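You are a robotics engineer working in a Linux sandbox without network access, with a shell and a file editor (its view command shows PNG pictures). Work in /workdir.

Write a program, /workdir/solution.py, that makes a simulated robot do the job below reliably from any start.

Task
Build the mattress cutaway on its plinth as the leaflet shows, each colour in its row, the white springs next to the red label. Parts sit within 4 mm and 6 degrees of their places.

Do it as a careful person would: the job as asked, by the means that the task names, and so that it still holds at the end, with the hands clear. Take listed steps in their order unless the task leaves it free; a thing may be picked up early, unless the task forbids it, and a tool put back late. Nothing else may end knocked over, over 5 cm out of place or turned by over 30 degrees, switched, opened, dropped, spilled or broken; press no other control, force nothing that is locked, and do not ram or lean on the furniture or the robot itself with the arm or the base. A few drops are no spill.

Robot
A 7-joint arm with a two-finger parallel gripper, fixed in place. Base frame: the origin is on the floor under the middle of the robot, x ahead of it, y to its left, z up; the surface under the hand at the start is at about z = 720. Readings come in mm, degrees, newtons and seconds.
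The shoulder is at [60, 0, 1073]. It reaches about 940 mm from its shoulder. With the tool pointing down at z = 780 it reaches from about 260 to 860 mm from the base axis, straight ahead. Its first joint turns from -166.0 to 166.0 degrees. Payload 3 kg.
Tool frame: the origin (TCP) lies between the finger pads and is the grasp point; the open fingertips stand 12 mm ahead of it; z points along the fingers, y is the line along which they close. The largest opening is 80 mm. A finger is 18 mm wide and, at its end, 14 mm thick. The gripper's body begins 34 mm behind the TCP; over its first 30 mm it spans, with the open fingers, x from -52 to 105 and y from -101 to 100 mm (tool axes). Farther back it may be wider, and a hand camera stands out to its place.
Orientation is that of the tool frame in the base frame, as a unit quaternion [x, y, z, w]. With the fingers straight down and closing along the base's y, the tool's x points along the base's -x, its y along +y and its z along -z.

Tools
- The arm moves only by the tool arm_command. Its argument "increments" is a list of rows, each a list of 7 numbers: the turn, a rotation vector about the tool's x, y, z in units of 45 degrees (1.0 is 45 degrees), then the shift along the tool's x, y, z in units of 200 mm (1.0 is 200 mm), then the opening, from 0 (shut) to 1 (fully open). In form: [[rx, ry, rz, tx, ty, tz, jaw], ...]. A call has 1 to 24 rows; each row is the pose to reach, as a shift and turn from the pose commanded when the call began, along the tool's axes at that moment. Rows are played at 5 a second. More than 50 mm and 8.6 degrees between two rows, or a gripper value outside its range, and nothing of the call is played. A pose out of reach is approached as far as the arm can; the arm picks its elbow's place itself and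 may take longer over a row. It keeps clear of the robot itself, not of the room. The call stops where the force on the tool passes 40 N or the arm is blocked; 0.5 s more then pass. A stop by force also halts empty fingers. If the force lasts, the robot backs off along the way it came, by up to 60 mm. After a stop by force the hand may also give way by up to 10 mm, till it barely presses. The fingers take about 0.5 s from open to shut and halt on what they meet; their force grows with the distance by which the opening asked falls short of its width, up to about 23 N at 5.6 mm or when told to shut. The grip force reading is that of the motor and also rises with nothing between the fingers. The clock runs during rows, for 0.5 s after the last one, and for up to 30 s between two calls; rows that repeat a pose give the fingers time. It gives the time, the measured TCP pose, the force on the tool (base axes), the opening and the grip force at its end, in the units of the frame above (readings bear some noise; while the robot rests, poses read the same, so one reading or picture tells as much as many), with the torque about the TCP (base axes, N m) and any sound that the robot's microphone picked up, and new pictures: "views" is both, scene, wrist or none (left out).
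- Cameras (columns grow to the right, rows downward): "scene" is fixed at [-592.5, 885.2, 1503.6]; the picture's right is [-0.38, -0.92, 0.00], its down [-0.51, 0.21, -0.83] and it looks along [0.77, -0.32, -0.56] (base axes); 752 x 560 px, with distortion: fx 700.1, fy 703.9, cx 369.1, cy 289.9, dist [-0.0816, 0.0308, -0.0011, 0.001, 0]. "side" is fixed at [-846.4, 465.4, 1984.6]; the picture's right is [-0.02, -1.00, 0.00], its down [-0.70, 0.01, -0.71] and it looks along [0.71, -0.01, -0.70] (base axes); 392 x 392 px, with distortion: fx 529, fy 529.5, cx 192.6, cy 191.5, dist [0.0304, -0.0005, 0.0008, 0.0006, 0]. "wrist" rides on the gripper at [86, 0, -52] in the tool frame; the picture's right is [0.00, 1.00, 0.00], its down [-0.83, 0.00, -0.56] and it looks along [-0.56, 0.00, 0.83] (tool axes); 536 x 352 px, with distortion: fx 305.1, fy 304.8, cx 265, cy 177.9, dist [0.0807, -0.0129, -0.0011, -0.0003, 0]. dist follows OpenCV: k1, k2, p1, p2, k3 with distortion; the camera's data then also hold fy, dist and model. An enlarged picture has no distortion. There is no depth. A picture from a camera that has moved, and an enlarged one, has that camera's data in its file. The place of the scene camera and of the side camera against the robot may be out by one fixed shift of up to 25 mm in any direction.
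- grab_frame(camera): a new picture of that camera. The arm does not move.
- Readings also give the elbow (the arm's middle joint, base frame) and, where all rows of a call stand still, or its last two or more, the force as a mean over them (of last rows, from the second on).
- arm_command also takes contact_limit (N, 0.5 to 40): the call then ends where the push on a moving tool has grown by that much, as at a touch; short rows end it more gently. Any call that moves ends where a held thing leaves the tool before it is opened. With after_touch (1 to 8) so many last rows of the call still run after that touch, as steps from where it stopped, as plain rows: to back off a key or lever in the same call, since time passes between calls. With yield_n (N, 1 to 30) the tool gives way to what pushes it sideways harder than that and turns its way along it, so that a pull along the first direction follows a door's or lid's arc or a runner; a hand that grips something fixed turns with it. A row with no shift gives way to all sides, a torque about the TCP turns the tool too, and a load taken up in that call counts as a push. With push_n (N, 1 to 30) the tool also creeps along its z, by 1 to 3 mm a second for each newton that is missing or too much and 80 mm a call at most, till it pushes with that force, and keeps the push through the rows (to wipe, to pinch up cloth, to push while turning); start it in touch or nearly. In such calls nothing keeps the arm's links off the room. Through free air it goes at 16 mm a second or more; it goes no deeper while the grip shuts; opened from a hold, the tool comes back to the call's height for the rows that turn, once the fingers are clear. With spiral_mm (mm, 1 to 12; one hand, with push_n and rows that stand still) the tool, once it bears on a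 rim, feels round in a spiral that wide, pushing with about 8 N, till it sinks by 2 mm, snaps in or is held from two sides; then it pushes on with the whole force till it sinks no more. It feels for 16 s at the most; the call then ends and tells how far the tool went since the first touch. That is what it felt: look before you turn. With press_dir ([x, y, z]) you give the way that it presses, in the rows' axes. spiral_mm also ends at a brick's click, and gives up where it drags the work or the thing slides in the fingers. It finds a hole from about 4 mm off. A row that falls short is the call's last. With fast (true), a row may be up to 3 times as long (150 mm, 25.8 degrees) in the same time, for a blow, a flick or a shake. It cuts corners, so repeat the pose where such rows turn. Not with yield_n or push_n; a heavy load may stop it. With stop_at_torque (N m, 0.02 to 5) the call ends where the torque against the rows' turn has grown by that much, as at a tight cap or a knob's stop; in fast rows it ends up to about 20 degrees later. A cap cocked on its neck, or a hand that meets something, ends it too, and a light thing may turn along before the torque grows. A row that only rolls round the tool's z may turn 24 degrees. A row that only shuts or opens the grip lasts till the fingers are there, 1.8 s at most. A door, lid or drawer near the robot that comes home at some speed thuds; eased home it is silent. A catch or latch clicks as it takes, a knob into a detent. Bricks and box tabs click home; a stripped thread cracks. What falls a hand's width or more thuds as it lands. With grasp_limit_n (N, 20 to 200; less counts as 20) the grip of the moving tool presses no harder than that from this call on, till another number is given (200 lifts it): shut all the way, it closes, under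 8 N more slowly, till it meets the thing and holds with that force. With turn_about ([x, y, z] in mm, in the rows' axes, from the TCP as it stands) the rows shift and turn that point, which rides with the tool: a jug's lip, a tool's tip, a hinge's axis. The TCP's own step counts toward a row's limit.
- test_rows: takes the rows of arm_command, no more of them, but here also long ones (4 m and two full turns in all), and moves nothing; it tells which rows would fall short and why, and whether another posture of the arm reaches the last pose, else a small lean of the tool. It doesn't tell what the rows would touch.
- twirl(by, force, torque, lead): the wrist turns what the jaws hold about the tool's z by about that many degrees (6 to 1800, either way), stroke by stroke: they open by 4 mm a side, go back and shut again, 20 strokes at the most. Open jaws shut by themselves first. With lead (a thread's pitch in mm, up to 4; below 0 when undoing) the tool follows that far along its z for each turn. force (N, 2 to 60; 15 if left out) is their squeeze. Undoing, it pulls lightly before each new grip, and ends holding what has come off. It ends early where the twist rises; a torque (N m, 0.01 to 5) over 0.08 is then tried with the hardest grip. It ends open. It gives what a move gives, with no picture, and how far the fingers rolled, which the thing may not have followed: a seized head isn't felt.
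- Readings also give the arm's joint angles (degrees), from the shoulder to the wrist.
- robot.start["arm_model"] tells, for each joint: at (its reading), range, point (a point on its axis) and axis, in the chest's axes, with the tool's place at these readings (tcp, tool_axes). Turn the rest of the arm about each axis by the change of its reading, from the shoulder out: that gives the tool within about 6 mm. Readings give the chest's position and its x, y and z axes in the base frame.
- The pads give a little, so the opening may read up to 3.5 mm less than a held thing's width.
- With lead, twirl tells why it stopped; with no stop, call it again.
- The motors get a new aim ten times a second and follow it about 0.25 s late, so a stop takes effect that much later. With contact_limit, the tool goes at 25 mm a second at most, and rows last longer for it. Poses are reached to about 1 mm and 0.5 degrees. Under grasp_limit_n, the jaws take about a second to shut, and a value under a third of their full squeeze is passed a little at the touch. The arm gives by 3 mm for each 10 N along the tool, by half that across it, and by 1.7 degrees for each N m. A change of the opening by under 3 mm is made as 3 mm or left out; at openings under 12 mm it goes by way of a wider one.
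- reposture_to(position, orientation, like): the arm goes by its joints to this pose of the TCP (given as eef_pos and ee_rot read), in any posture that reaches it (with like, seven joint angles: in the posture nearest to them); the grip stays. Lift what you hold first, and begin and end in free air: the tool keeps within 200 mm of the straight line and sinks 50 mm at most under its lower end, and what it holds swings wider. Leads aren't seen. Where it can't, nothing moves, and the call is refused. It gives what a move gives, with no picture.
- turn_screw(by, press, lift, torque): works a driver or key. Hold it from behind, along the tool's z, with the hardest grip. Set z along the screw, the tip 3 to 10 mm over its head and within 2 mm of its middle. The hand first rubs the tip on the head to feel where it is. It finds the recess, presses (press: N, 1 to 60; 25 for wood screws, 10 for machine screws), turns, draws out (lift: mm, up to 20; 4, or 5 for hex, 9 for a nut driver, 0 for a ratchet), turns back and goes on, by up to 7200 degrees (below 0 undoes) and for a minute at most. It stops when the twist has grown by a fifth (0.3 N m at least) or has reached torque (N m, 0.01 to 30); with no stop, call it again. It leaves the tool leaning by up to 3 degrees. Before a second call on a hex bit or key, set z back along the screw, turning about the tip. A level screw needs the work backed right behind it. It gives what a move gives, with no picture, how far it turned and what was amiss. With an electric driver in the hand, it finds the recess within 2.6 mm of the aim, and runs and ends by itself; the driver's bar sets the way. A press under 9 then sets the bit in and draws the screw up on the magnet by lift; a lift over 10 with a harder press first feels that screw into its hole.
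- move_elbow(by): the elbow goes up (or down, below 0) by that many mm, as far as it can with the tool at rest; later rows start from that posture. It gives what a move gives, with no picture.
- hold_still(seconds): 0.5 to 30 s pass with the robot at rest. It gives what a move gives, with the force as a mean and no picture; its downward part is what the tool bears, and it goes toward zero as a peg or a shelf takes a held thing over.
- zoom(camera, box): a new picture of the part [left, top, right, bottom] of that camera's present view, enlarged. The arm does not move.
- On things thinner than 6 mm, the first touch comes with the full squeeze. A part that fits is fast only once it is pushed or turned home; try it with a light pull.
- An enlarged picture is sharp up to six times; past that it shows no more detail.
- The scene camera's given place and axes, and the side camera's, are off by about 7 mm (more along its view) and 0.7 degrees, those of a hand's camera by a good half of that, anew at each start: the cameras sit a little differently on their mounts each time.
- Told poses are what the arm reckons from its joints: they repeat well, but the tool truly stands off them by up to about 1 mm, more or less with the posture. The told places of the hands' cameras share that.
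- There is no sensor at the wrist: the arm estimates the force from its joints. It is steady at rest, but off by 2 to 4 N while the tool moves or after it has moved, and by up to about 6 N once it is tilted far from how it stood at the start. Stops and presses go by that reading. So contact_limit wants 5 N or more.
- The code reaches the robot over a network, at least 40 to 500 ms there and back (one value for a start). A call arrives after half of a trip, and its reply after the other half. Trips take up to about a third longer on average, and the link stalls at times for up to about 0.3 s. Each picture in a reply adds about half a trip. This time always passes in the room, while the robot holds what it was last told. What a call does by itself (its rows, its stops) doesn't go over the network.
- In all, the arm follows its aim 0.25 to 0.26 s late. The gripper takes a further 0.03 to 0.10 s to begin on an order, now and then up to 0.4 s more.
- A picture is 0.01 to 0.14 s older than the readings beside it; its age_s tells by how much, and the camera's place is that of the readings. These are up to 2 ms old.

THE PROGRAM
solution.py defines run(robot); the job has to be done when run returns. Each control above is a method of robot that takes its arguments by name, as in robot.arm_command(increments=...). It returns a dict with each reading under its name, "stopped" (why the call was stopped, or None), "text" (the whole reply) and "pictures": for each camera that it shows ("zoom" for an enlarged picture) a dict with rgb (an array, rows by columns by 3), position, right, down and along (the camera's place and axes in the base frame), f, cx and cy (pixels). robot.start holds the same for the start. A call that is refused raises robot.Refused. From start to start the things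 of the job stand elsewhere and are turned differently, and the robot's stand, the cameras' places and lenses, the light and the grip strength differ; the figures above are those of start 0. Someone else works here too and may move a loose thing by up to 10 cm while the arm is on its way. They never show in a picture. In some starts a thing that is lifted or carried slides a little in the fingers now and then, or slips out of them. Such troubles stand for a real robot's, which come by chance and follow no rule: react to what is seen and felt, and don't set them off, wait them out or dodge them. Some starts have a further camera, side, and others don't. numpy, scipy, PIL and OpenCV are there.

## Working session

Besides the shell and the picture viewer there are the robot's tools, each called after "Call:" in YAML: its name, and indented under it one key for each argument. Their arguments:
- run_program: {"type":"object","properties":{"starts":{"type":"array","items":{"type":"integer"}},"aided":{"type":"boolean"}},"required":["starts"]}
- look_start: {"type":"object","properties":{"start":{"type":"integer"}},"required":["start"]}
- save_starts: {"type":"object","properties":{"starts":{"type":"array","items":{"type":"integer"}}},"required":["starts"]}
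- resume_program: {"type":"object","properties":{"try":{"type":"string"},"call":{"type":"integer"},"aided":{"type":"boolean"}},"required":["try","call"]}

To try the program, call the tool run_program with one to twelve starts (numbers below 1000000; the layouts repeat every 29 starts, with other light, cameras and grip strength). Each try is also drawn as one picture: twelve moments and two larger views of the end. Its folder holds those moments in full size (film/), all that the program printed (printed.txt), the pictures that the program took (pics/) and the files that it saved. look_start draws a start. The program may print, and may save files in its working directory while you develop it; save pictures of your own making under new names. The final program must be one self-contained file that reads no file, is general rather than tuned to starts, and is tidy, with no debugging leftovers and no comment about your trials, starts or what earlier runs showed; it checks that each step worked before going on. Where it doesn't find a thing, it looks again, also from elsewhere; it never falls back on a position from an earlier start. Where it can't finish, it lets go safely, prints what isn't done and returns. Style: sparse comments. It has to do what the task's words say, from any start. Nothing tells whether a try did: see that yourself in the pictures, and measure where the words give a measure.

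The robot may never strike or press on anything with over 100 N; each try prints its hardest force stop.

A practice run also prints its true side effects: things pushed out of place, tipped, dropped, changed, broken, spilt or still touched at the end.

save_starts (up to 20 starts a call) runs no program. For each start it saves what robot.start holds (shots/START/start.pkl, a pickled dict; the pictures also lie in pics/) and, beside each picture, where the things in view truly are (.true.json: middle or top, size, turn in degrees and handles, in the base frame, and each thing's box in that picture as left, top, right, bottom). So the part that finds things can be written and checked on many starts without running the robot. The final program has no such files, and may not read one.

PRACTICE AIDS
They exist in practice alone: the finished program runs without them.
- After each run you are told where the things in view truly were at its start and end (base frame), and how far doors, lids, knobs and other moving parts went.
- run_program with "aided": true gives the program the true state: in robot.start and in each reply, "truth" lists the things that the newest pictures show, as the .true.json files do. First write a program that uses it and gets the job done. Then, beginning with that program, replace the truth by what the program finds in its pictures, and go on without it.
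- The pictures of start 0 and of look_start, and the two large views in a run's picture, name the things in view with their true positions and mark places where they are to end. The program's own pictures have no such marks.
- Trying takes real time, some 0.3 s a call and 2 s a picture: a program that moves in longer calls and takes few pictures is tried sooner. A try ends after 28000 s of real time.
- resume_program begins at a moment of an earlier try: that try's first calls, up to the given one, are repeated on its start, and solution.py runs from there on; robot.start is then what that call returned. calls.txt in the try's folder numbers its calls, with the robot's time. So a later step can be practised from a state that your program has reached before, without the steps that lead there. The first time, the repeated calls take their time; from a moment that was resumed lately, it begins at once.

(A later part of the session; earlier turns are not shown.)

Call:
run_program:
  starts: [174,176,178,179,180,181,182,184]
  aided: true

```text
start 174: the program ran to its end; ended at 230 s after 83 calls; force stops 1, the hardest at 40 N; side effects: none; picture: runs/020_start174/film.png
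truly, at the start (base frame, mm): sample plinth middle [372.0, 390.0, 736.0], turned -52.0 degrees; pocket spring middle [184.0, 614.0, 762.0], turned -48.0 degrees; pocket spring middle [20.0, 621.0, 762.0], turned 41.0 degrees; pocket spring middle [429.0, 597.0, 762.0], turned -147.0 degrees; pocket spring middle [191.0, 520.0, 762.0], turned 44.0 degrees; pocket spring middle [319.0, 824.0, 762.0], turned -76.0 degrees; pocket spring middle [327.0, 608.0, 762.0], turned 83.0 degrees; pocket spring middle [337.0, 712.0, 762.0], turned -26.0 degrees; pocket spring middle [107.0, 578.0, 762.0], turned 52.0 degrees; pocket spring middle [125.0, 695.0, 762.0], turned -89.0 degrees; foam edge rail middle [668.0, 69.0, 762.0], turned -33.0 degrees; foam edge rail middle [816.0, 193.0, 762.0], turned -43.0 degrees; foam strip middle [581.0, 211.0, 731.0], turned -40.0 degrees; foam strip middle [630.0, 281.0, 731.0], turned -44.0 degrees; foam strip middle [512.0, 144.0, 731.0], turned -48.0 degrees; quilted top panel middle [786.0, 405.0, 738.0], turned -38.0 degrees
truly, at the end (base frame, mm): sample plinth middle [372.0, 390.0, 736.0], turned -52.0 degrees; pocket spring middle [186.0, 612.0, 762.0], turned -49.0 degrees; pocket spring middle [20.0, 621.0, 762.0], turned 41.0 degrees; pocket spring middle [429.0, 597.0, 762.0], turned -147.0 degrees; pocket spring middle [191.0, 520.0, 762.0], turned 44.0 degrees; pocket spring middle [319.0, 824.0, 762.0], turned -76.0 degrees; pocket spring middle [327.0, 608.0, 762.0], turned 83.0 degrees; pocket spring middle [337.0, 712.0, 762.0], turned -26.0 degrees; pocket spring middle [381.0, 467.0, 784.0], turned 42.0 degrees; pocket spring middle [125.0, 695.0, 762.0], turned -89.0 degrees; foam edge rail middle [312.0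, 466.0, 784.0], turned -52.0 degrees; foam edge rail middle [431.0, 315.0, 784.0], turned -52.0 degrees; foam strip middle [581.0, 211.0, 731.0], turned -40.0 degrees; foam strip middle [630.0, 281.0, 731.0], turned -44.0 degrees; foam strip middle [512.0, 144.0, 731.0], turned -48.0 degrees; quilted top panel middle [786.0, 405.0, 738.0], turned -38.0 degrees
The cutaway is built.
calls 84 robot s 227 cpu 21

start 176: the program ran to its end; ended at 329 s after 159 calls; force stops 0; side effects: none; picture: runs/020_start176/film.png
truly, at the start (base frame, mm): sample plinth middle [382.0, 255.0, 736.0], turned 140.0 degrees; pocket spring middle [128.0, 518.0, 762.0], turned -128.0 degrees; pocket spring middle [19.0, 519.0, 762.0], turned 164.0 degrees; pocket spring middle [399.0, 472.0, 762.0], turned -102.0 degrees; pocket spring middle [212.0, 335.0, 762.0], turned -126.0 degrees; pocket spring middle [260.0, 707.0, 762.0], turned 28.0 degrees; pocket spring middle [237.0, 420.0, 762.0], turned -69.0 degrees; pocket spring middle [325.0, 567.0, 762.0], turned -111.0 degrees; pocket spring middle [71.0, 444.0, 762.0], turned 99.0 degrees; pocket spring middle [207.0, 591.0, 762.0], turned -33.0 degrees; foam edge rail middle [658.0, -79.0, 762.0], turned -44.0 degrees; foam edge rail middle [731.0, 304.0, 762.0], turned 132.0 degrees; foam strip middle [582.0, 75.0, 731.0], turned -45.0 degrees; foam strip middle [635.0, 120.0, 731.0], turned -44.0 degrees; foam strip middle [519.0, -9.0, 731.0], turned -52.0 degrees; quilted top panel middle [793.0, 202.0, 738.0], turned -151.0 degrees
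truly, at the end (base frame, mm): sample plinth middle [382.0, 255.0, 736.0], turned 140.0 degrees; pocket spring middle [128.0, 518.0, 762.0], turned -128.0 degrees; pocket spring middle [19.0, 519.0, 762.0], turned 164.0 degrees; pocket spring middle [399.0, 472.0, 762.0], turned -102.0 degrees; pocket spring middle [212.0, 335.0, 762.0], turned -126.0 degrees; pocket spring middle [260.0, 707.0, 762.0], turned 28.0 degrees; pocket spring middle [237.0, 420.0, 762.0], turned -69.0 degrees; pocket spring middle [82.0, 445.0, 744.0], turned 157.0 degrees; pocket spring middle [389.0, 180.0, 784.0], turned 96.0 degrees; pocket spring middle [306.0, 250.0, 784.0], turned -34.0 degrees; foam edge rail middle [455.0, 192.0, 784.0], turned -40.0 degrees; foam edge rail middle [309.0, 318.0, 784.0], turned 140.0 degrees; foam strip middle [582.0, 75.0, 731.0], turned -45.0 degrees; foam strip middle [635.0, 120.0, 731.0], turned -44.0 degrees; foam strip middle [519.0, -9.0, 731.0], turned -52.0 degrees; quilted top panel middle [793.0, 202.0, 738.0], turned -151.0 degrees
The cutaway is built.
calls 160 robot s 328 cpu 30

start 178: the program ran to its end; ended at 300 s after 115 calls; force stops 0; side effects: none; picture: runs/020_start178/film.png
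truly, at the start (base frame, mm): sample plinth middle [393.0, 412.0, 736.0], turned 131.0 degrees; pocket spring middle [146.0, 568.0, 762.0], turned -81.0 degrees; pocket spring middle [-17.0, 557.0, 762.0], turned 9.0 degrees; pocket spring middle [274.0, 570.0, 762.0], turned 47.0 degrees; pocket spring middle [135.0, 385.0, 762.0], turned 180.0 degrees; pocket spring middle [229.0, 766.0, 762.0], turned 175.0 degrees; pocket spring middle [187.0, 473.0, 762.0], turned 171.0 degrees; pocket spring middle [229.0, 637.0, 762.0], turned -115.0 degrees; pocket spring middle [83.0, 463.0, 762.0], turned 71.0 degrees; pocket spring middle [88.0, 625.0, 762.0], turned -29.0 degrees; foam edge rail middle [625.0, -26.0, 762.0], turned 66.0 degrees; foam edge rail middle [720.0, 135.0, 762.0], turned -43.0 degrees; foam strip middle [509.0, 162.0, 731.0], turned -45.0 degrees; foam strip middle [785.0, 119.0, 731.0], turned -136.0 degrees; foam strip middle [409.0, 96.0, 731.0], turned -42.0 degrees; quilted top panel middle [653.0, 280.0, 738.0], turned -7.0 degrees
truly, at the end (base frame, mm): sample plinth middle [393.0, 412.0, 736.0], turned 131.0 degrees; pocket spring middle [146.0, 568.0, 762.0], turned -81.0 degrees; pocket spring middle [-17.0, 557.0, 762.0], turned 9.0 degrees; pocket spring middle [274.0, 570.0, 762.0], turned 47.0 degrees; pocket spring middle [135.0, 385.0, 762.0], turned 180.0 degrees; pocket spring middle [229.0, 766.0, 762.0], turned 175.0 degrees; pocket spring middle [187.0, 473.0, 762.0], turned 171.0 degrees; pocket spring middle [229.0, 637.0, 762.0], turned -115.0 degrees; pocket spring middle [387.0, 337.0, 784.0], turned 19.0 degrees; pocket spring middle [88.0, 625.0, 762.0], turned -29.0 degrees; foam edge rail middle [331.0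, 485.0, 784.0], turned 130.0 degrees; foam edge rail middle [456.0, 340.0, 784.0], turned -49.0 degrees; foam strip middle [509.0, 162.0, 731.0], turned -45.0 degrees; foam strip middle [785.0, 119.0, 731.0], turned -136.0 degrees; foam strip middle [409.0, 96.0, 731.0], turned -42.0 degrees; quilted top panel middle [653.0, 280.0, 738.0], turned -7.0 degrees
The cutaway is built.
calls 116 robot s 298 cpu 33

start 179: the program ran to its end; ended at 559 s after 238 calls; force stops 0; side effects: none; picture: runs/020_start179/film.png
truly, at the start (base frame, mm): sample plinth middle [490.0, 299.0, 736.0], turned -156.0 degrees; pocket spring middle [249.0, 503.0, 762.0], turned -81.0 degrees; pocket spring middle [141.0, 525.0, 762.0], turned 66.0 degrees; pocket spring middle [453.0, 510.0, 762.0], turned -141.0 degrees; pocket spring middle [257.0, 325.0, 762.0], turned 136.0 degrees; pocket spring middle [291.0, 669.0, 762.0], turned -8.0 degrees; pocket spring middle [298.0, 416.0, 762.0], turned -21.0 degrees; pocket spring middle [345.0, 575.0, 762.0], turned -157.0 degrees; pocket spring middle [199.0, 433.0, 762.0], turned 107.0 degrees; pocket spring middle [201.0, 595.0, 762.0], turned -68.0 degrees; foam edge rail middle [763.0, -85.0, 762.0], turned -81.0 degrees; foam edge rail middle [914.0, 97.0, 762.0], turned -54.0 degrees; foam strip middle [643.0, 65.0, 731.0], turned -66.0 degrees; foam strip middle [739.0, 136.0, 731.0], turned -41.0 degrees; foam strip middle [564.0, -11.0, 731.0], turned -47.0 degrees; quilted top panel middle [875.0, 239.0, 738.0], turned -145.0 degrees
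truly, at the end (base frame, mm): sample plinth middle [490.0, 299.0, 736.0], turned -156.0 degrees; pocket spring middle [249.0, 503.0, 762.0], turned -81.0 degrees; pocket spring middle [141.0, 525.0, 762.0], turned 66.0 degrees; pocket spring middle [453.0, 510.0, 762.0], turned -141.0 degrees; pocket spring middle [257.0, 325.0, 762.0], turned 136.0 degrees; pocket spring middle [467.0, 350.0, 774.0], turned -113.0 degrees; pocket spring middle [540.0, 322.0, 784.0], turned -131.0 degrees; pocket spring middle [463.0, 228.0, 784.0], turned 128.0 degrees; pocket spring middle [512.0, 250.0, 784.0], turned 43.0 degrees; pocket spring middle [562.0, 272.0, 784.0], turned -146.0 degrees; foam edge rail middle [578.0, 339.0, 784.0], turned 24.0 degrees; foam edge rail middle [402.0, 261.0, 784.0], turned 24.0 degrees; foam strip middle [643.0, 65.0, 731.0], turned -66.0 degrees; foam strip middle [739.0, 136.0, 731.0], turned -41.0 degrees; foam strip middle [564.0, -11.0, 731.0], turned -47.0 degrees; quilted top panel middle [875.0, 239.0, 738.0], turned -145.0 degrees
The cutaway is built.
calls 239 robot s 558 cpu 50

start 180: the program ran to its end; ended at 682 s after 253 calls; force stops 0; side effects: none; picture: runs/020_start180/film.png
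truly, at the start (base frame, mm): sample plinth middle [333.0, 369.0, 736.0], turned -138.0 degrees; pocket spring middle [112.0, 640.0, 762.0], turned -38.0 degrees; pocket spring middle [44.0, 605.0, 762.0], turned 34.0 degrees; pocket spring middle [277.0, 551.0, 762.0], turned -83.0 degrees; pocket spring middle [92.0, 501.0, 762.0], turned 2.0 degrees; pocket spring middle [168.0, 839.0, 762.0], turned -97.0 degrees; pocket spring middle [178.0, 577.0, 762.0], turned 34.0 degrees; pocket spring middle [160.0, 707.0, 762.0], turned -103.0 degrees; pocket spring middle [-15.0, 553.0, 762.0], turned 153.0 degrees; pocket spring middle [95.0, 778.0, 762.0], turned 152.0 degrees; foam edge rail middle [605.0, 48.0, 762.0], turned 121.0 degrees; foam edge rail middle [734.0, 146.0, 762.0], turned -166.0 degrees; foam strip middle [507.0, 184.0, 731.0], turned -45.0 degrees; foam strip middle [587.0, 298.0, 731.0], turned -73.0 degrees; foam strip middle [445.0, 117.0, 731.0], turned -48.0 degrees; quilted top panel middle [686.0, 440.0, 738.0], turned -54.0 degrees
truly, at the end (base frame, mm): sample plinth middle [333.0, 369.0, 736.0], turned -138.0 degrees; pocket spring middle [112.0, 640.0, 762.0], turned -38.0 degrees; pocket spring middle [44.0, 605.0, 762.0], turned 34.0 degrees; pocket spring middle [277.0, 551.0, 762.0], turned -83.0 degrees; pocket spring middle [92.0, 501.0, 762.0], turned 2.0 degrees; pocket spring middle [168.0, 839.0, 762.0], turned -97.0 degrees; pocket spring middle [178.0, 577.0, 762.0], turned 34.0 degrees; pocket spring middle [184.0, 667.0, 744.0], turned -71.0 degrees; pocket spring middle [409.0, 367.0, 784.0], turned 51.0 degrees; pocket spring middle [330.0, 294.0, 784.0], turned 59.0 degrees; foam edge rail middle [404.0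, 434.0, 784.0], turned -138.0 degrees; foam edge rail middle [262.0, 305.0, 784.0], turned -138.0 degrees; foam strip middle [507.0, 184.0, 731.0], turned -45.0 degrees; foam strip middle [587.0, 298.0, 731.0], turned -73.0 degrees; foam strip middle [445.0, 117.0, 731.0], turned -48.0 degrees; quilted top panel middle [686.0, 440.0, 738.0], turned -54.0 degrees
Not done: green.
calls 254 robot s 681 cpu 56

start 181: the program ran to its end; ended at 211 s after 89 calls; force stops 0; side effects: none; picture: runs/020_start181/film.png
truly, at the start (base frame, mm): sample plinth middle [351.0, 413.0, 736.0], turned -46.0 degrees; pocket spring middle [144.0, 596.0, 762.0], turned -62.0 degrees; pocket spring middle [-13.0, 584.0, 762.0], turned 167.0 degrees; pocket spring middle [259.0, 633.0, 762.0], turned 5.0 degrees; pocket spring middle [131.0, 423.0, 762.0], turned 38.0 degrees; pocket spring middle [147.0, 775.0, 762.0], turned -176.0 degrees; pocket spring middle [188.0, 491.0, 762.0], turned -140.0 degrees; pocket spring middle [184.0, 678.0, 762.0], turned 33.0 degrees; pocket spring middle [75.0, 531.0, 762.0], turned -153.0 degrees; pocket spring middle [14.0, 674.0, 762.0], turned 137.0 degrees; foam edge rail middle [603.0, 33.0, 762.0], turned -69.0 degrees; foam edge rail middle [807.0, 205.0, 762.0], turned 1.0 degrees; foam strip middle [498.0, 202.0, 731.0], turned -45.0 degrees; foam strip middle [567.0, 262.0, 731.0], turned -33.0 degrees; foam strip middle [449.0, 122.0, 731.0], turned -39.0 degrees; quilted top panel middle [653.0, 345.0, 738.0], turned -44.0 degrees
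truly, at the end (base frame, mm): sample plinth middle [378.0, 441.0, 736.0], turned -43.0 degrees; pocket spring middle [144.0, 596.0, 762.0], turned -62.0 degrees; pocket spring middle [-13.0, 584.0, 762.0], turned 167.0 degrees; pocket spring middle [259.0, 633.0, 762.0], turned 5.0 degrees; pocket spring middle [131.0, 423.0, 762.0], turned 38.0 degrees; pocket spring middle [147.0, 775.0, 762.0], turned -176.0 degrees; pocket spring middle [188.0, 491.0, 762.0], turned -140.0 degrees; pocket spring middle [371.0, 517.0, 784.0], turned 36.0 degrees; pocket spring middle [75.0, 531.0, 762.0], turned -153.0 degrees; pocket spring middle [14.0, 674.0, 762.0], turned 137.0 degrees; foam edge rail middle [307.0, 506.0, 784.0], turned -42.0 degrees; foam edge rail middle [447.0, 376.0, 784.0], turned -43.0 degrees; foam strip middle [498.0, 202.0, 731.0], turned -45.0 degrees; foam strip middle [567.0, 262.0, 731.0], turned -33.0 degrees; foam strip middle [449.0, 122.0, 731.0], turned -39.0 degrees; quilted top panel middle [653.0, 345.0, 738.0], turned -44.0 degrees
The cutaway is built.
calls 90 robot s 210 cpu 23

start 182: the program ran to its end; ended at 183 s after 72 calls; force stops 0; side effects: none; picture: runs/020_start182/film.png
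truly, at the start (base frame, mm): sample plinth middle [422.0, 375.0, 736.0], turned -135.0 degrees; pocket spring middle [214.0, 586.0, 762.0], turned -53.0 degrees; pocket spring middle [71.0, 582.0, 762.0], turned -155.0 degrees; pocket spring middle [366.0, 574.0, 762.0], turned 128.0 degrees; pocket spring middle [209.0, 434.0, 762.0], turned 158.0 degrees; pocket spring middle [149.0, 739.0, 762.0], turned -145.0 degrees; pocket spring middle [307.0, 613.0, 762.0], turned -132.0 degrees; pocket spring middle [234.0, 711.0, 762.0], turned -173.0 degrees; pocket spring middle [279.0, 503.0, 762.0], turned -139.0 degrees; pocket spring middle [88.0, 677.0, 762.0], turned -161.0 degrees; foam edge rail middle [667.0, 64.0, 762.0], turned 156.0 degrees; foam edge rail middle [810.0, 132.0, 762.0], turned -167.0 degrees; foam strip middle [570.0, 208.0, 731.0], turned -48.0 degrees; foam strip middle [658.0, 290.0, 731.0], turned -61.0 degrees; foam strip middle [507.0, 141.0, 731.0], turned -40.0 degrees; quilted top panel middle [788.0, 421.0, 738.0], turned 121.0 degrees
truly, at the end (base frame, mm): sample plinth middle [422.0, 375.0, 736.0], turned -135.0 degrees; pocket spring middle [214.0, 586.0, 762.0], turned -53.0 degrees; pocket spring middle [71.0, 582.0, 762.0], turned -155.0 degrees; pocket spring middle [366.0, 574.0, 762.0], turned 128.0 degrees; pocket spring middle [209.0, 434.0, 762.0], turned 158.0 degrees; pocket spring middle [149.0, 739.0, 762.0], turned -145.0 degrees; pocket spring middle [307.0, 613.0, 762.0], turned -132.0 degrees; pocket spring middle [234.0, 711.0, 762.0], turned -173.0 degrees; pocket spring middle [279.0, 503.0, 762.0], turned -139.0 degrees; pocket spring middle [88.0, 677.0, 762.0], turned -161.0 degrees; foam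 edge rail middle [708.0, 38.0, 732.0], turned -32.0 degrees; foam edge rail middle [490.0, 444.0, 784.0], turned -134.0 degrees; foam strip middle [570.0, 208.0, 731.0], turned -48.0 degrees; foam strip middle [658.0, 290.0, 731.0], turned -61.0 degrees; foam strip middle [507.0, 141.0, 731.0], turned -40.0 degrees; quilted top panel middle [788.0, 421.0, 738.0], turned 121.0 degrees
The cutaway is built.
calls 73 robot s 181 cpu 26

start 184: the program ran to its end; ended at 1068 s after 399 calls; force stops 0; side effects: none; picture: runs/020_start184/film.png
truly, at the start (base frame, mm): sample plinth middle [394.0, 388.0, 736.0], turned 52.0 degrees; pocket spring middle [107.0, 597.0, 762.0], turned -29.0 degrees; pocket spring middle [-21.0, 585.0, 762.0], turned -104.0 degrees; pocket spring middle [327.0, 571.0, 762.0], turned 102.0 degrees; pocket spring middle [142.0, 470.0, 762.0], turned -153.0 degrees; pocket spring middle [122.0, 759.0, 762.0], turned 119.0 degrees; pocket spring middle [214.0, 529.0, 762.0], turned -60.0 degrees; pocket spring middle [291.0, 739.0, 762.0], turned -105.0 degrees; pocket spring middle [55.0, 515.0, 762.0], turned -77.0 degrees; pocket spring middle [189.0, 654.0, 762.0], turned -111.0 degrees; foam edge rail middle [599.0, 22.0, 762.0], turned 139.0 degrees; foam edge rail middle [798.0, 158.0, 762.0], turned -74.0 degrees; foam strip middle [528.0, 161.0, 731.0], turned -44.0 degrees; foam strip middle [618.0, 229.0, 731.0], turned -33.0 degrees; foam strip middle [455.0, 103.0, 731.0], turned -48.0 degrees; quilted top panel middle [749.0, 368.0, 738.0], turned 29.0 degrees
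truly, at the end (base frame, mm): sample plinth middle [394.0, 389.0, 736.0], turned 52.0 degrees; pocket spring middle [351.0, 422.0, 784.0], turned -160.0 degrees; pocket spring middle [316.0, 378.0, 784.0], turned -151.0 degrees; pocket spring middle [383.0, 464.0, 784.0], turned -172.0 degrees; foam edge rail middle [335.0, 313.0, 784.0], turned -128.0 degrees; foam edge rail middle [452.0, 465.0, 784.0], turned 52.0 degrees; foam strip middle [436.0, 355.0, 838.0], turned -128.0 degrees; foam strip middle [393.0, 388.0, 838.0], turned -127.0 degrees; foam strip middle [350.0, 421.0, 838.0], turned -128.0 degrees; quilted top panel middle [372.0, 405.0, 867.0], turned 52.0 degrees; mattress cutaway leaflet middle [562.0, 626.0, 853.0], turned -43.0 degrees
The cutaway is built.
calls 400 robot s 1065 cpu 54
```

```bash
cd /workdir; ls; wc -l src/*; cat dev/build.sh; cat dev/sum.sh; dev/sum.sh 020 40
```

```text
dev
pics
runs
shots
solution.py
src
start0
  166 src/a_geom.py
  213 src/b_vision.py
  232 src/c_scene.py
  153 src/d_arm.py
  205 src/e_plan.py
  396 src/f_job.py
 1365 total
#!/bin/bash
cd /workdir; cat src/[a-y]_*.py > solution.py
for f in "$@"; do cat dev/$f.py >> solution.py; done
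python3 -c "import ast;ast.parse(open('/workdir/solution.py').read())" && wc -l solution.py
#!/bin/bash
cd /workdir; for d in runs/$1_*; do echo "== $d"; grep -v "^pick\|put c.*gap \[[-0-9.]*\] \|insp c.*t0 $\|plinth c.*[0-9]  true-model\|STOP.*held thing left" $d/dev.txt | cut -c1-170 | head -${2:-16}; done
== runs/020_start174
FAULT ('lying', 2, 1, 0, 50)
survey c30 parts 15 mount [ 2.8 -0.1  0.5 -0.1  0.   0.   0.6] plinth [ 0.6 -0.4  8. ] y-0.1 t0 bench [488.8 300. ] agree 0.70 gain [ 9.4  9.8 10.2]
  STOP call 67 stopped in row 22: the force on the tool passed its limit at 40 N (the readings are from after the stop); the commanded pose is now the measured one
  TROUBLE c67 stopped in row 22: the force on the tool passed its limit at 40 N (the readings are from after the stop); the commanded pose is now the measured one 
== runs/020_start176
FAULT ('lying', 3, 1, 40, 50)
survey c32 parts 15 mount [-3.4 -1.1 -7.1  0.7  0.6  0.4  0.7] plinth [0. 1. 8.] y0.3 t0 bench [486.9 299.2] agree 0.68 gain [ 9.9 11.3 12.3]
  put c74 rail  inhand [-0. -0.  1.] t0 gap [5.1, 13.8, 5.2, 5.3, 5.3, 5.3] tip [0. 0.]
INJECT lying [ 88. 405. 774.]
  TROUBLE c131 injected lying 
  SEARCH c141 lacks [] new [('green', array([ 82., 446., 743.]), 90, '[ 0.1 -0.6  0.3] y0.0 t90')]
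== runs/020_start178
FAULT ('over', 2, 1, (25, -25, 75))
survey c32 parts 15 mount [-1.9  2.5 -2.6 -0.2  0.3  0.1  0.9] plinth [-0.   0.2  8. ] y0.3 t0 bench [486.7 302.1] agree 0.62 gain [ 9.7  9.7 10.1]
  SOUND call 54 ['heard: thud']
  TROUBLE c54 stopped in row 11: the held thing left the tool; the commanded pose is now the measured one 
  SEARCH c65 lacks [] new [('rail', array([361., 436., 793.]), 1, '[ 0.8 -0.3  1.2] y-0.3 t0')]
INJECT over [390. 371. 860.]
  TROUBLE c87 injected over 
  SEARCH c97 lacks [] new [('green', array([391., 371., 794.]), 1, '[-0.   0.6  0.7] y0.0 t0')]
== runs/020_start179
FAULT ('over', 5, 1, (10, 30, 100))
survey c32 parts 15 mount [ 0.4  3.1 11.2 -0.2  0.  -0.3  0.4] plinth [0.1 0.1 8. ] y-0.0 t0 bench [488.8 306.3] agree 0.59 gain [ 9.5 10.3 11.5]
  put c140 green  inhand [-1. -0.  7.] t0 gap [6.8, 6.8, 6.7, 6.6, 7.0, 6.9] tip [0. 0.]
INJECT over [542. 290. 884.]
  TROUBLE c162 injected over 
  SEARCH c172 lacks ['blue'] new []
  SEARCH c187 lacks [] new [('blue', array([ 915., -150.,  796.]), 83, '[-352.6  422.   -11.1] y0.0 t0')]
  TROUBLE c201 the blue part does not go down [51.7]
== runs/020_start180
FAULT ('bowl', 2, 3, (25, 10, 110))
survey c30 parts 15 mount [ 1.2 -2.9  2.9 -0.5  0.2  0.3  0.5] plinth [0.7 0.2 8. ] y-0.4 t0 bench [491.6 301.7] agree 0.56 gain [11.  10.9 10.8]
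  TROUBLE c30 the arm fell short 
INJECT bowl [138. 651. 872.]
  TROUBLE c70 injected bowl 
  SEARCH c81 lacks [] new [('green', array([184., 668., 743.]), 90, '[-0.3 -0.8  0.3] y0.0 t90')]
  FOLLOW c99 green [ 96. 778. 762.] -> gone
  FOLLOW c99 new green [ 30. 744. 762.]
  TROUBLE c99 the green part is no longer where it was 
  TROUBLE c120 there is no room to grasp the green part 
  SEARCH c128 lacks [] new []
  TROUBLE c130 there is no room to grasp the green part 
  SEARCH c139 lacks [] new []
  TROUBLE c141 there is no room to grasp the green part 
  SEARCH c150 lacks [] new []
  TROUBLE c152 there is no room to grasp the green part 
  SEARCH c161 lacks [] new []
  TROUBLE c163 there is no room to grasp the green part 
  SEARCH c172 lacks [] new []
  TROUBLE c174 there is no room to grasp the green part 
  SEARCH c183 lacks [] new []
  TROUBLE c185 there is no room to grasp the green part 
  SEARCH c194 lacks [] new []
  TROUBLE c196 there is no room to grasp the green part 
  SEARCH c205 lacks [] new []
  TROUBLE c207 there is no room to grasp the green part 
  SEARCH c216 lacks [] new []
  TROUBLE c218 there is no room to grasp the green part 
  SEARCH c227 lacks [] new []
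  TROUBLE c229 there is no room to grasp the green part 
  SEARCH c238 lacks [] new []
  TROUBLE c240 there is no room to grasp the green part 
  SEARCH c249 lacks [] new []
== runs/020_start181
FAULT ('push', 2, 1, 40, 30)
survey c32 parts 15 mount [-1.5 -1.1 -0.4 -0.5 -0.1 -0.4  0.5] plinth [1. 1. 8.] y0.1 t0 bench [484.8 299.4] agree 0.53 gain [8.3 8.6 8.8]
INJECT push
  TROUBLE c82 injected push 
== runs/020_start182
FAULT ('lying', 0, 1, 0, 25)
survey c30 parts 15 mount [ 1.9  3.1  0.6 -0.2  0.  -0.1  0.3] plinth [ 0.3 -0.4  8. ] y-0.5 t0 bench [488.6 302.1] agree 0.51 gain [11.2 11.  11.3]
INJECT lying [676.  56. 774.]
  TROUBLE c39 injected lying 
  FOLLOW c51 cream [658. 289. 731.] -> gone
  FOLLOW c51 new cream [660. 289. 731.]
  SEARCH c51 lacks [] new [('cream', array([660., 289., 731.]), 0, '[-1.9  1.1  0. ] y0.1 t0'), ('rail', array([709.,  38., 732.]), 90, '[-0.6 -0.2  0. ] y-1.8 t90')]
== runs/020_start184
FAULT None
survey c30 parts 15 mount [ 0.9 -0.5 -3.4 -0.1  0.5  0.3  0.6] plinth [ 0.1 -0.7  8. ] y-0.5 t0 bench [490.9 302.1] agree 0.67 gain [8.2 8.9 9.4]
  TROUBLE c52 stopped in row 7: the held thing left the tool; the commanded pose is now the measured one 
  FOLLOW c64 new rail [797. 158. 762.]
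  SEARCH c64 lacks [] new [('rail', array([797., 158., 762.]), 0, '[ 0.8 -0.2  0. ] y0.4 t0')]
  put c124 green  inhand [0. 0. 4.] t1 gap [3.8, 3.9, 3.8, 3.7, 3.9, 3.8] tip [0. 0.]
  put c178 green  inhand [-1. -0.  3.] t1 gap [3.3, 3.1, 3.2, 3.4, 3.1, 3.1] tip [0. 0.]
```

```bash
cd /workdir; cat src/f_job*
```

```text
# ---------------------------------------------------------------- the job

# Each part's place in the plinth's frame, in the leaflet's order.
PLACES = (
    [("rail", level(x, 0, FLOOR + 42.5, np.pi / 2)) for x in (-96, 96)]
    + [(c, level(x, y, FLOOR + 42.5)) for c, y in zip(SPRINGS, (PITCH, 0, -PITCH)) for x in (-PITCH, PITCH, 0)]
    + [(c, level(0, y, DECK + 11)) for c, y in zip(STRIPS, (PITCH, 0, -PITCH))]
    + [("panel", level(0, PITCH / 2, DECK + 29.5))]
)
FIRST_STRIP, PANEL = 11, 14
SQUEEZE = {"rail": 24, "panel": 32, **{c: 12 for c in SPRINGS + STRIPS}}


class Job:
    def __init__(self, robot):
        self.arm, self.scene = Arm(robot), Scene()
        self.plan = Planner(self.scene)
        self.span = bench_span(View(robot.start["pictures"]["scene"], Optics()))
        self.placed, self.tries = {}, [0] * len(PLACES)
        self.origin, self.grip_width, self.carries = None, 0.0, 0
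        self.surveyed, self.inspected, self.jolted = False, True, False
        self.mishap, self.sweeps, self.searches = None, 0, 0

    def place(self, index):
        kind, pose = PLACES[index]
        return Thing(kind, self.scene.plinth.pose.at_height(0) * pose)

    def stack(self, count=len(PLACES)):
        return [self.place(i) for i in range(count)]

    def loose(self):
        return [p for p in self.scene.parts if p not in self.placed.values()]

    def todo(self):
        return [i for i in range(len(PLACES)) if i not in self.placed]

    # ------------------------------------------------------------ looking

    def go(self, goal, jaw=None):
        arm, held = self.arm, self.scene.held
        arm.move(*self.plan.route(arm.aim, goal, arm.width, held), goal, jaw=jaw, stride=32.0 if held else 45.0)

    def unwind(self):
        """Straightens the arm's posture, high over the bench's front, once its elbow has wandered to the side."""
        arm = self.arm
        if arm.wound_up():
            rest = hand_pose(SHOULDER + 460 * unit(azimuth(arm.aim.p)), np.clip(stance(arm.aim)[0], rad(-45), rad(135)))
            with suppress(Trouble):
                self.go(rest)
            if arm.aim.p[2] > DECK + 45:
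                arm.reposture(rest)

    def look(self, point, distance, spin=None, slant=0.0):
        spin, held = stance(self.arm.aim)[0] if spin is None else spin, self.scene.held
        self.go(self.plan.vantage(point, distance, spin, self.scene.others(), slant), None if held else 80)
        return self.arm.view(held)

    def look_round(self, point, distance):
        return [self.look(point, distance, rad(spin), SIGHT) for spin in (165, 45, -75)]

    def sweep(self):
        """Pictures of the whole bench from above, each time from the other side."""
        arm, held, (low, high), views = self.arm, self.scene.held, self.span, []
        side, self.sweeps = (-1) ** self.sweeps, self.sweeps + 1
        stations = np.linspace(low + 0.1, high - 0.1, int((high - low) / rad(21)) + 2)
        if abs(azimuth(arm.aim.p) - high) < abs(azimuth(arm.aim.p) - low):
            stations = stations[::-1]
        arm.move(kept_out(arm.aim.at_height(max(arm.aim.p[2], 1020))))
        for az in stations:
            arm.move(hand_pose(SHOULDER + 560 * unit(az) + 100 * UP, side * rad(90), 0, -side * rad(34)), jaw=None if held else 80)
            views.append(arm.view(held))
        return views

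    def survey(self):
        """Finds the bench, the leaflet, the plinth and the parts, and calibrates the wrist camera on the plinth."""
        scene, before, views = self.scene, self.scene.plinth, []
        for _ in range(2):
            views += self.sweep()
            if not before and self.sweeps % 2:
                self.arm.optics.balance(views, within_reach(*self.span))
            pose = (before or scene.find_bench(views)) and scene.find_leaflet(views) and scene.find_plinth(views)
            if pose:
                break
        else:
            self.span = rad([-120, 120])
            raise Trouble("the bench, the leaflet or the plinth is not to be seen")
        standing = {i: before.pose.inverse() * p.pose for i, p in self.placed.items()}

        def furnish():
            self.placed = {i: Thing(PLACES[i][0], scene.plinth.pose * at) for i, at in standing.items()}
            scene.parts = list(self.placed.values())
            scene.find_parts(views)

        scene.plinth = Thing("plinth", pose)
        furnish()
        close = [self.look(pose.p, distance, rad(spin), slant) for spin, far in ((170, 300), (80, 220), (-10, 300), (-90, 220))
                 for distance, slant in ((far, 0.0), (520 - far, SIGHT))]
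        agreement = calibrate(scene.plinth, close + [v for v in views if v.shows(pose.p[None])[0]], scene.others(scene.plinth))
        labelled = scene.face_label(close)
        scene.find_leaflet(views)
        furnish()
        if not labelled or agreement < 0.2:
            raise Trouble("the plinth and its red label are not plain to see")
        self.surveyed = True

    def check_fixtures(self, views):
        scene = self.scene
        if scene.shifted(scene.plinth, views, 5) or scene.shifted(scene.leaflet, views, 20):
            self.surveyed = False
            raise Trouble("the plinth or the leaflet has moved")

    def search(self, views):
        """Brings the scene up to date after something has fallen or gone."""
        scene = self.scene
        self.check_fixtures(views)
        for index, part in list(self.placed.items()):
            if scene.in_sight(part, views) > 0.6 and fit(part, views, scene.others(part), (3, 2))[1] < 0.35:
                del self.placed[index]
        scene.follow(self.loose(), views)
        scene.find_fallen(views)

    def offset(self, index):
        """How far a placed part is from its place: its shift in the place's frame, and its turn."""
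        pose = self.place(index).pose.inverse() * self.placed[index].pose
        return pose.p, 0.0 if PLACES[index][0] in SPRINGS else wrap(pose.yaw, np.pi)

    def sits(self, index, allowed):
        shift, twist = self.offset(index)
        return norm(shift) < allowed and abs(twist) < rad(allowed * 0.7)

    def covered(self, index):
        if index < FIRST_STRIP:
            return max(self.placed) >= FIRST_STRIP
        return PANEL in self.placed and PLACES[index][0] in ("teal", "cream")

    def track_plinth(self, views):
        plinth, before = self.scene.plinth, self.scene.plinth.pose
        pose, share, _ = fit(plinth, views, self.scene.others(plinth), (6, 3, 2))
        if share > SURE and norm(plinth.moved(pose).skin() - plinth.skin(), axis=1).max() > 1.2:
            plinth.pose = pose
            for part in self.placed.values():
                part.pose = pose * before.inverse() * part.pose

    def inspect(self):
        """Measures the uppermost parts on the plinth. One that is off its place is nudged there or counts as loose again."""
        scene, plinth = self.scene, self.scene.plinth
        centre = plinth.pose.at_height(max([FLOOR] + [p.pose.p[2] + p.half[2] for p in self.placed.values()])).p
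        views = [self.look(centre, 250)]
        self.check_fixtures(views)
        parts = {i: p for i, p in self.placed.items() if scene.in_sight(p, views) > 0.5 and not self.covered(i)}
        fine = {i: 4.0 if i < FIRST_STRIP else 2.2 if self.tries[i] < 3 else 3.4 for i in parts}
        plain = all([scene.refit(p, views) > SURE and self.sits(i, fine[i]) for i, p in parts.items()])
        if not plain or self.jolted or len(self.placed) >= FIRST_STRIP:
            views += self.look_round((centre + plinth.pose.p) / 2, 310)
            self.check_fixtures(views)
            self.track_plinth(views)
            self.jolted = False
            for index, part in parts.items():
                if scene.refit(part, views) <= SURE:
                    scene.parts.remove(self.placed.pop(index))
                    self.mishap = centre
                elif not self.sits(index, fine[index]):
                    if part.kind in STRIPS and self.nudge(index):
                        return
                    if index == PANEL or not self.sits(index, 5.0 if index < FIRST_STRIP else 3.8):
                        del self.placed[index]
        self.inspected = True

    # ------------------------------------------------------------ handling

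    def pick(self, part):
        arm, scene, centre = self.arm, self.scene, part.pose.p
        self.unwind()
        grasps = self.plan.grasps(part, scene.others(part))
        views = [self.look(centre, 150 + part.half[0] + 20 * (part.half[2] > 20), stance(grasps[0].tool)[0] if grasps else None)]
        self.check_fixtures(views)
        if part not in scene.follow(self.loose(), views):
            if part in scene.parts:
                scene.parts.remove(part)
            self.mishap = centre if scene.lacks(part.kind) else None
            raise Trouble(f"the {part.kind} part is no longer where it was")
        self.mishap = centre
        grasps = self.plan.grasps(part, scene.others(part), -6)
        if not grasps:
            raise Trouble(f"there is no room to grasp the {part.kind} part")
        grasp = grasps[0]
        self.plan.shunned.append(grasp.tool)
        rise = part.skin()[:, 2].max() + 10 - grasp.tool(fingers(grasp.opening))[:, 2].min()
        self.go(grasp.tool + UP * rise, grasp.opening)
        arm.settle(grasp.tool)
        if arm.feel(-UP * rise) and arm.pose.p[2] > grasp.tool.p[2] + 3:
            raise Trouble("the fingers met something on the way down")
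        width, hold = grasp.width, grasp.hold
        if grasp.finish:
            width, steps = 2 * part.half[1], np.linspace(0, 1, 13)[1:]
            arm.play([arm.aim + (grasp.finish.p - grasp.tool.p) * t + UP * 3 * np.sin(np.pi * t) for t in steps],
                     grasp.width + 6 + (width - grasp.width - 6) * steps)
        else:
            hold = hold + (grasp.tool.p - arm.pose.p) @ arm.pose.R * [1, 0, 1]
        arm.set_jaw(max(width - SQUEEZE[part.kind], 0))
        if not arm.grips(width):
            arm.set_jaw(grasp.opening)
            raise Trouble(f"the fingers did not close on the {part.kind} part")
        self.plan.shunned.pop()
        scene.parts.remove(part)
        scene.held, self.origin = part.moved(hold), part.moved(grasp.tool * grasp.hold)
        self.grip_width, self.carries, self.mishap = width, 0, None

    def release_opening(self):
        return min(self.grip_width + (7 if self.scene.held.kind in SPRINGS else 12), 80)

    def setting(self, target, things=()):
        return self.plan.setting(target, self.scene.held.pose, self.release_opening(), self.scene.others() + list(things))

    def put(self, target):
        arm, held = self.arm, self.scene.held
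        tool, cost = self.setting(target)
        if not np.isfinite(cost):
            raise Trouble(f"there is no room to set the {held.kind} part down")
        self.go(tool + UP * (95 if held.half[2] > 20 else 35))
        self.check_fixtures([arm.view(held)])
        if not arm.grips(self.grip_width):
            raise Trouble(f"the {held.kind} part has slipped out")
        self.seat(tool, target)
        arm.set_jaw(self.release_opening())
        self.scene.parts.append(target)
        self.scene.held = None

    def lower(self, tool, careful):
        """Lowers the held part toward a tool pose, the last stretch slowly; gives how far above it the hand stopped."""
        arm, held = self.arm, self.scene.held
        for height, stride in ((careful, 5.0), (-0.5, 1.6)):
            arm.settle(tool, held.pose(-UP * held.half[2]))
            drop = arm.pose.p[2] - tool.p[2] - height
            if drop > 1 and arm.feel(-UP * drop, stride):
                break
        return arm.pose.p[2] - tool.p[2]

    def seat(self, tool, target):
        """Stands the held part. An early stop in the tray is a rim under its foot, unless it comes on all sides alike."""
        arm, base, gaps = self.arm, target.pose.p[2] - target.half[2], {}
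        in_tray = abs(base - FLOOR) < 1
        for shift in ((0, 0), (2, 0), (-2, 0), (0, 1.7), (0, -1.7)):
            gaps[shift] = self.lower(tool + target.pose.R[:, :2] @ shift, 16 if in_tray else 9)
            if gaps[shift] < (3 if in_tray else 12 if base > FLOOR else 30):
                return
            self.jolted, self.inspected = True, False
            arm.move(arm.aim + UP * 14, stride=10)
            if not in_tray or gaps[shift] > 25:
                break
        else:
            best = min(gaps, key=lambda s: gaps[s] + 0.75 * norm(s))
            if gaps[best] < 12 and (target.kind in SPRINGS or max(gaps.values()) > gaps[best] + 3):
                if self.lower(tool + target.pose.R[:, :2] @ best, 16) < gaps[best] + 2:
                    return
        self.carries += 2
        arm.move(arm.aim.at_height(max(arm.aim.p[2], tool.p[2] + 60)), stride=15)
        raise Trouble(f"the {target.kind} part does not go down")

    def back_off(self):
        self.arm.move(self.arm.aim + UP * 40, stride=12)

    def set_aside(self):
        """Stands the held part on clear bench, from where it can be taken afresh."""
        held, stack = self.scene.held, self.stack()
        spots = self.plan.free_places(held.moved(self.arm.pose * held.pose), self.scene.others() + stack)
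        easy = (spot for spot in spots[max(self.carries - 3, 0) * 20:][:400:4] if self.setting(spot, stack)[1] < 15)
        self.put(next(easy, self.origin))
        self.back_off()

    def nudge(self, index):
        """Pushes a strip to its place with the sides of the fingers; tells whether there was room to."""
        arm, part, target = self.arm, self.placed[index], self.place(index)
        shift, twist = self.offset(index)
        errors = abs(shift[0]), abs(shift[1]) + 47 * abs(twist)
        self.tries[index] += 1
        for axis in [a for a in np.argsort(errors)[::-1] if errors[a] > 1.3 and self.tries[index] < 7]:
            side, opening = np.sign(shift[axis]) * target.pose.R[:, axis], (8, 80)[axis]
            beyond = (part.skin() @ side).max() - target.pose.p @ side - target.half[axis]
            ends = [Pose(target.pose.p + side * (target.half[axis] + 8.5) + UP * 12, np.c_[x, np.cross(x, UP), -UP]) for x in (side, -side)]
            for end in sorted(ends, key=effort):
                start = end + side * (beyond + 5)
                if np.isfinite(effort(start)) and self.plan.room([start], opening, self.scene.others())[0] > 2:
                    self.go(start + UP * 25, opening)
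                    arm.settle(start)
                    if not arm.feel(-UP * 25):
                        arm.settle(start)
                        arm.feel(end.p - start.p, 2.0)
                        arm.move(arm.aim + side * 4, stride=4)
                        part.pose = part.pose + -side * abs(shift[axis])
                    self.back_off()
                    return True
        return False

    # ------------------------------------------------------------ the order of work

    def hemmed_in(self, index):
        """The strips that the hand can take now but could not get at once this place is filled."""
        scene = self.scene
        fixed = [scene.plinth, scene.leaflet] + self.stack(index + 1)
        near = [p for p in self.loose() if p.kind in STRIPS and index < FIRST_STRIP and scene.plinth.distance(p.skin()).min() < 110]
        return [p for p in near if not any(g.room > 3 for g in self.plan.grasps(p, fixed)) and self.plan.grasps(p, scene.others(p))]

    def blocker(self, part):
        """A loose part that can be taken and whose going lets the hand get at this one."""
        for other in sorted(self.loose(), key=lambda p: p.distance(part.skin()).min())[1:5]:
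            if self.plan.grasps(part, self.scene.others(part, other)) and self.plan.grasps(other, self.scene.others(other)):
                return other
        return None

    def astray(self):
        plinth = self.scene.plinth
        return [p for p in self.loose() if (np.abs(plinth.pose.local(p.pose.p)[:2]) < plinth.half[:2]).all()]

    def next_part(self, index):
        """The part to pick next: one that is in the way, or else the easiest of the kind that is due."""
        due = [p for p in self.loose() if p.kind == PLACES[index][0]]
        parts = sorted(self.astray(), key=lambda p: p.pose.p[2])[-1:] or self.hemmed_in(index) or due
        costs = {p: min([g.cost for g in self.plan.grasps(p, self.scene.others(p))] + [np.inf]) for p in parts}
        best = min(costs, key=costs.get, default=None)
        return best and np.isinf(costs[best]) and self.blocker(best) or best

    def deliver(self, index):
        """Takes the held part to its place, or sets it aside if it is not due or not held well for that."""
        held, target = self.scene.held, self.place(index)
        self.carries += 1
        steep = held.kind in SPRINGS and held.pose.R[2, 2] > -np.cos(rad(25))
        if held.kind != target.kind or steep or self.astray() or self.carries > 3 or self.setting(target)[1] > 45:
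            return self.set_aside()
        self.put(target)
        self.placed[index], self.inspected = target, False
        self.tries[index] += 1
        self.back_off()

    def step(self):
        complete = not any(self.scene.lacks(kind) for kind in STOCK)
        if complete:
            self.searches = 0
        if not self.surveyed:
            self.survey()
        elif self.scene.held:
            self.deliver(self.todo()[0])
        elif self.mishap is not None:
            point, self.mishap = self.mishap, None
            self.search(self.look_round(point, 300))
        elif not self.inspected:
            self.inspect()
        elif (complete or self.searches >= 2) and (part := self.next_part(self.todo()[0])):
            self.pick(part)
        else:
            self.searches += 1
            self.search(self.sweep())

    def recover(self):
        """Gets the hand clear after a step went wrong, and notes where a lost part has to be looked for."""
        arm = self.arm
        if self.scene.held and not arm.grips(self.grip_width):
            self.scene.held, self.mishap = None, arm.pose.at_height(TABLE + 40).p
        arm.play(leg(arm.aim, kept_out(arm.aim + UP * 40), 15))
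        self.unwind()

    def build(self):
        most, idle = 0, 0
        while self.todo() or not self.inspected:
            most, idle = (len(self.placed), 0) if len(self.placed) > most else (most, idle + 1)
            if idle > 24:
                return
            try:
                self.step()
            except Trouble as trouble:
                print(f"Trying again: {trouble}.")
                with suppress(Trouble):
                    self.recover()

    def finish(self):
        """Sets down what the hand still holds, lifts the hand clear and says what is left undone."""
        arm = self.arm
        if self.scene.held:
            try:
                self.set_aside()
            except Trouble:
                arm.play([arm.aim + UP * z for z in np.arange(0, TABLE - arm.aim.p[2], -5)], contact_limit=6.0)
                arm.set_jaw(80)
        arm.play(leg(arm.aim, kept_out(arm.aim.at_height(max(arm.aim.p[2], 1000)))))
        left = [PLACES[i][0] for i in self.todo()] + ["the last check"] * (not self.inspected)
        print("Not done: " + ", ".join(left) + "." if left else "The cutaway is built.")


def run(robot):
    job = Job(robot)
    try:
        job.build()
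    finally:
        job.finish()
```

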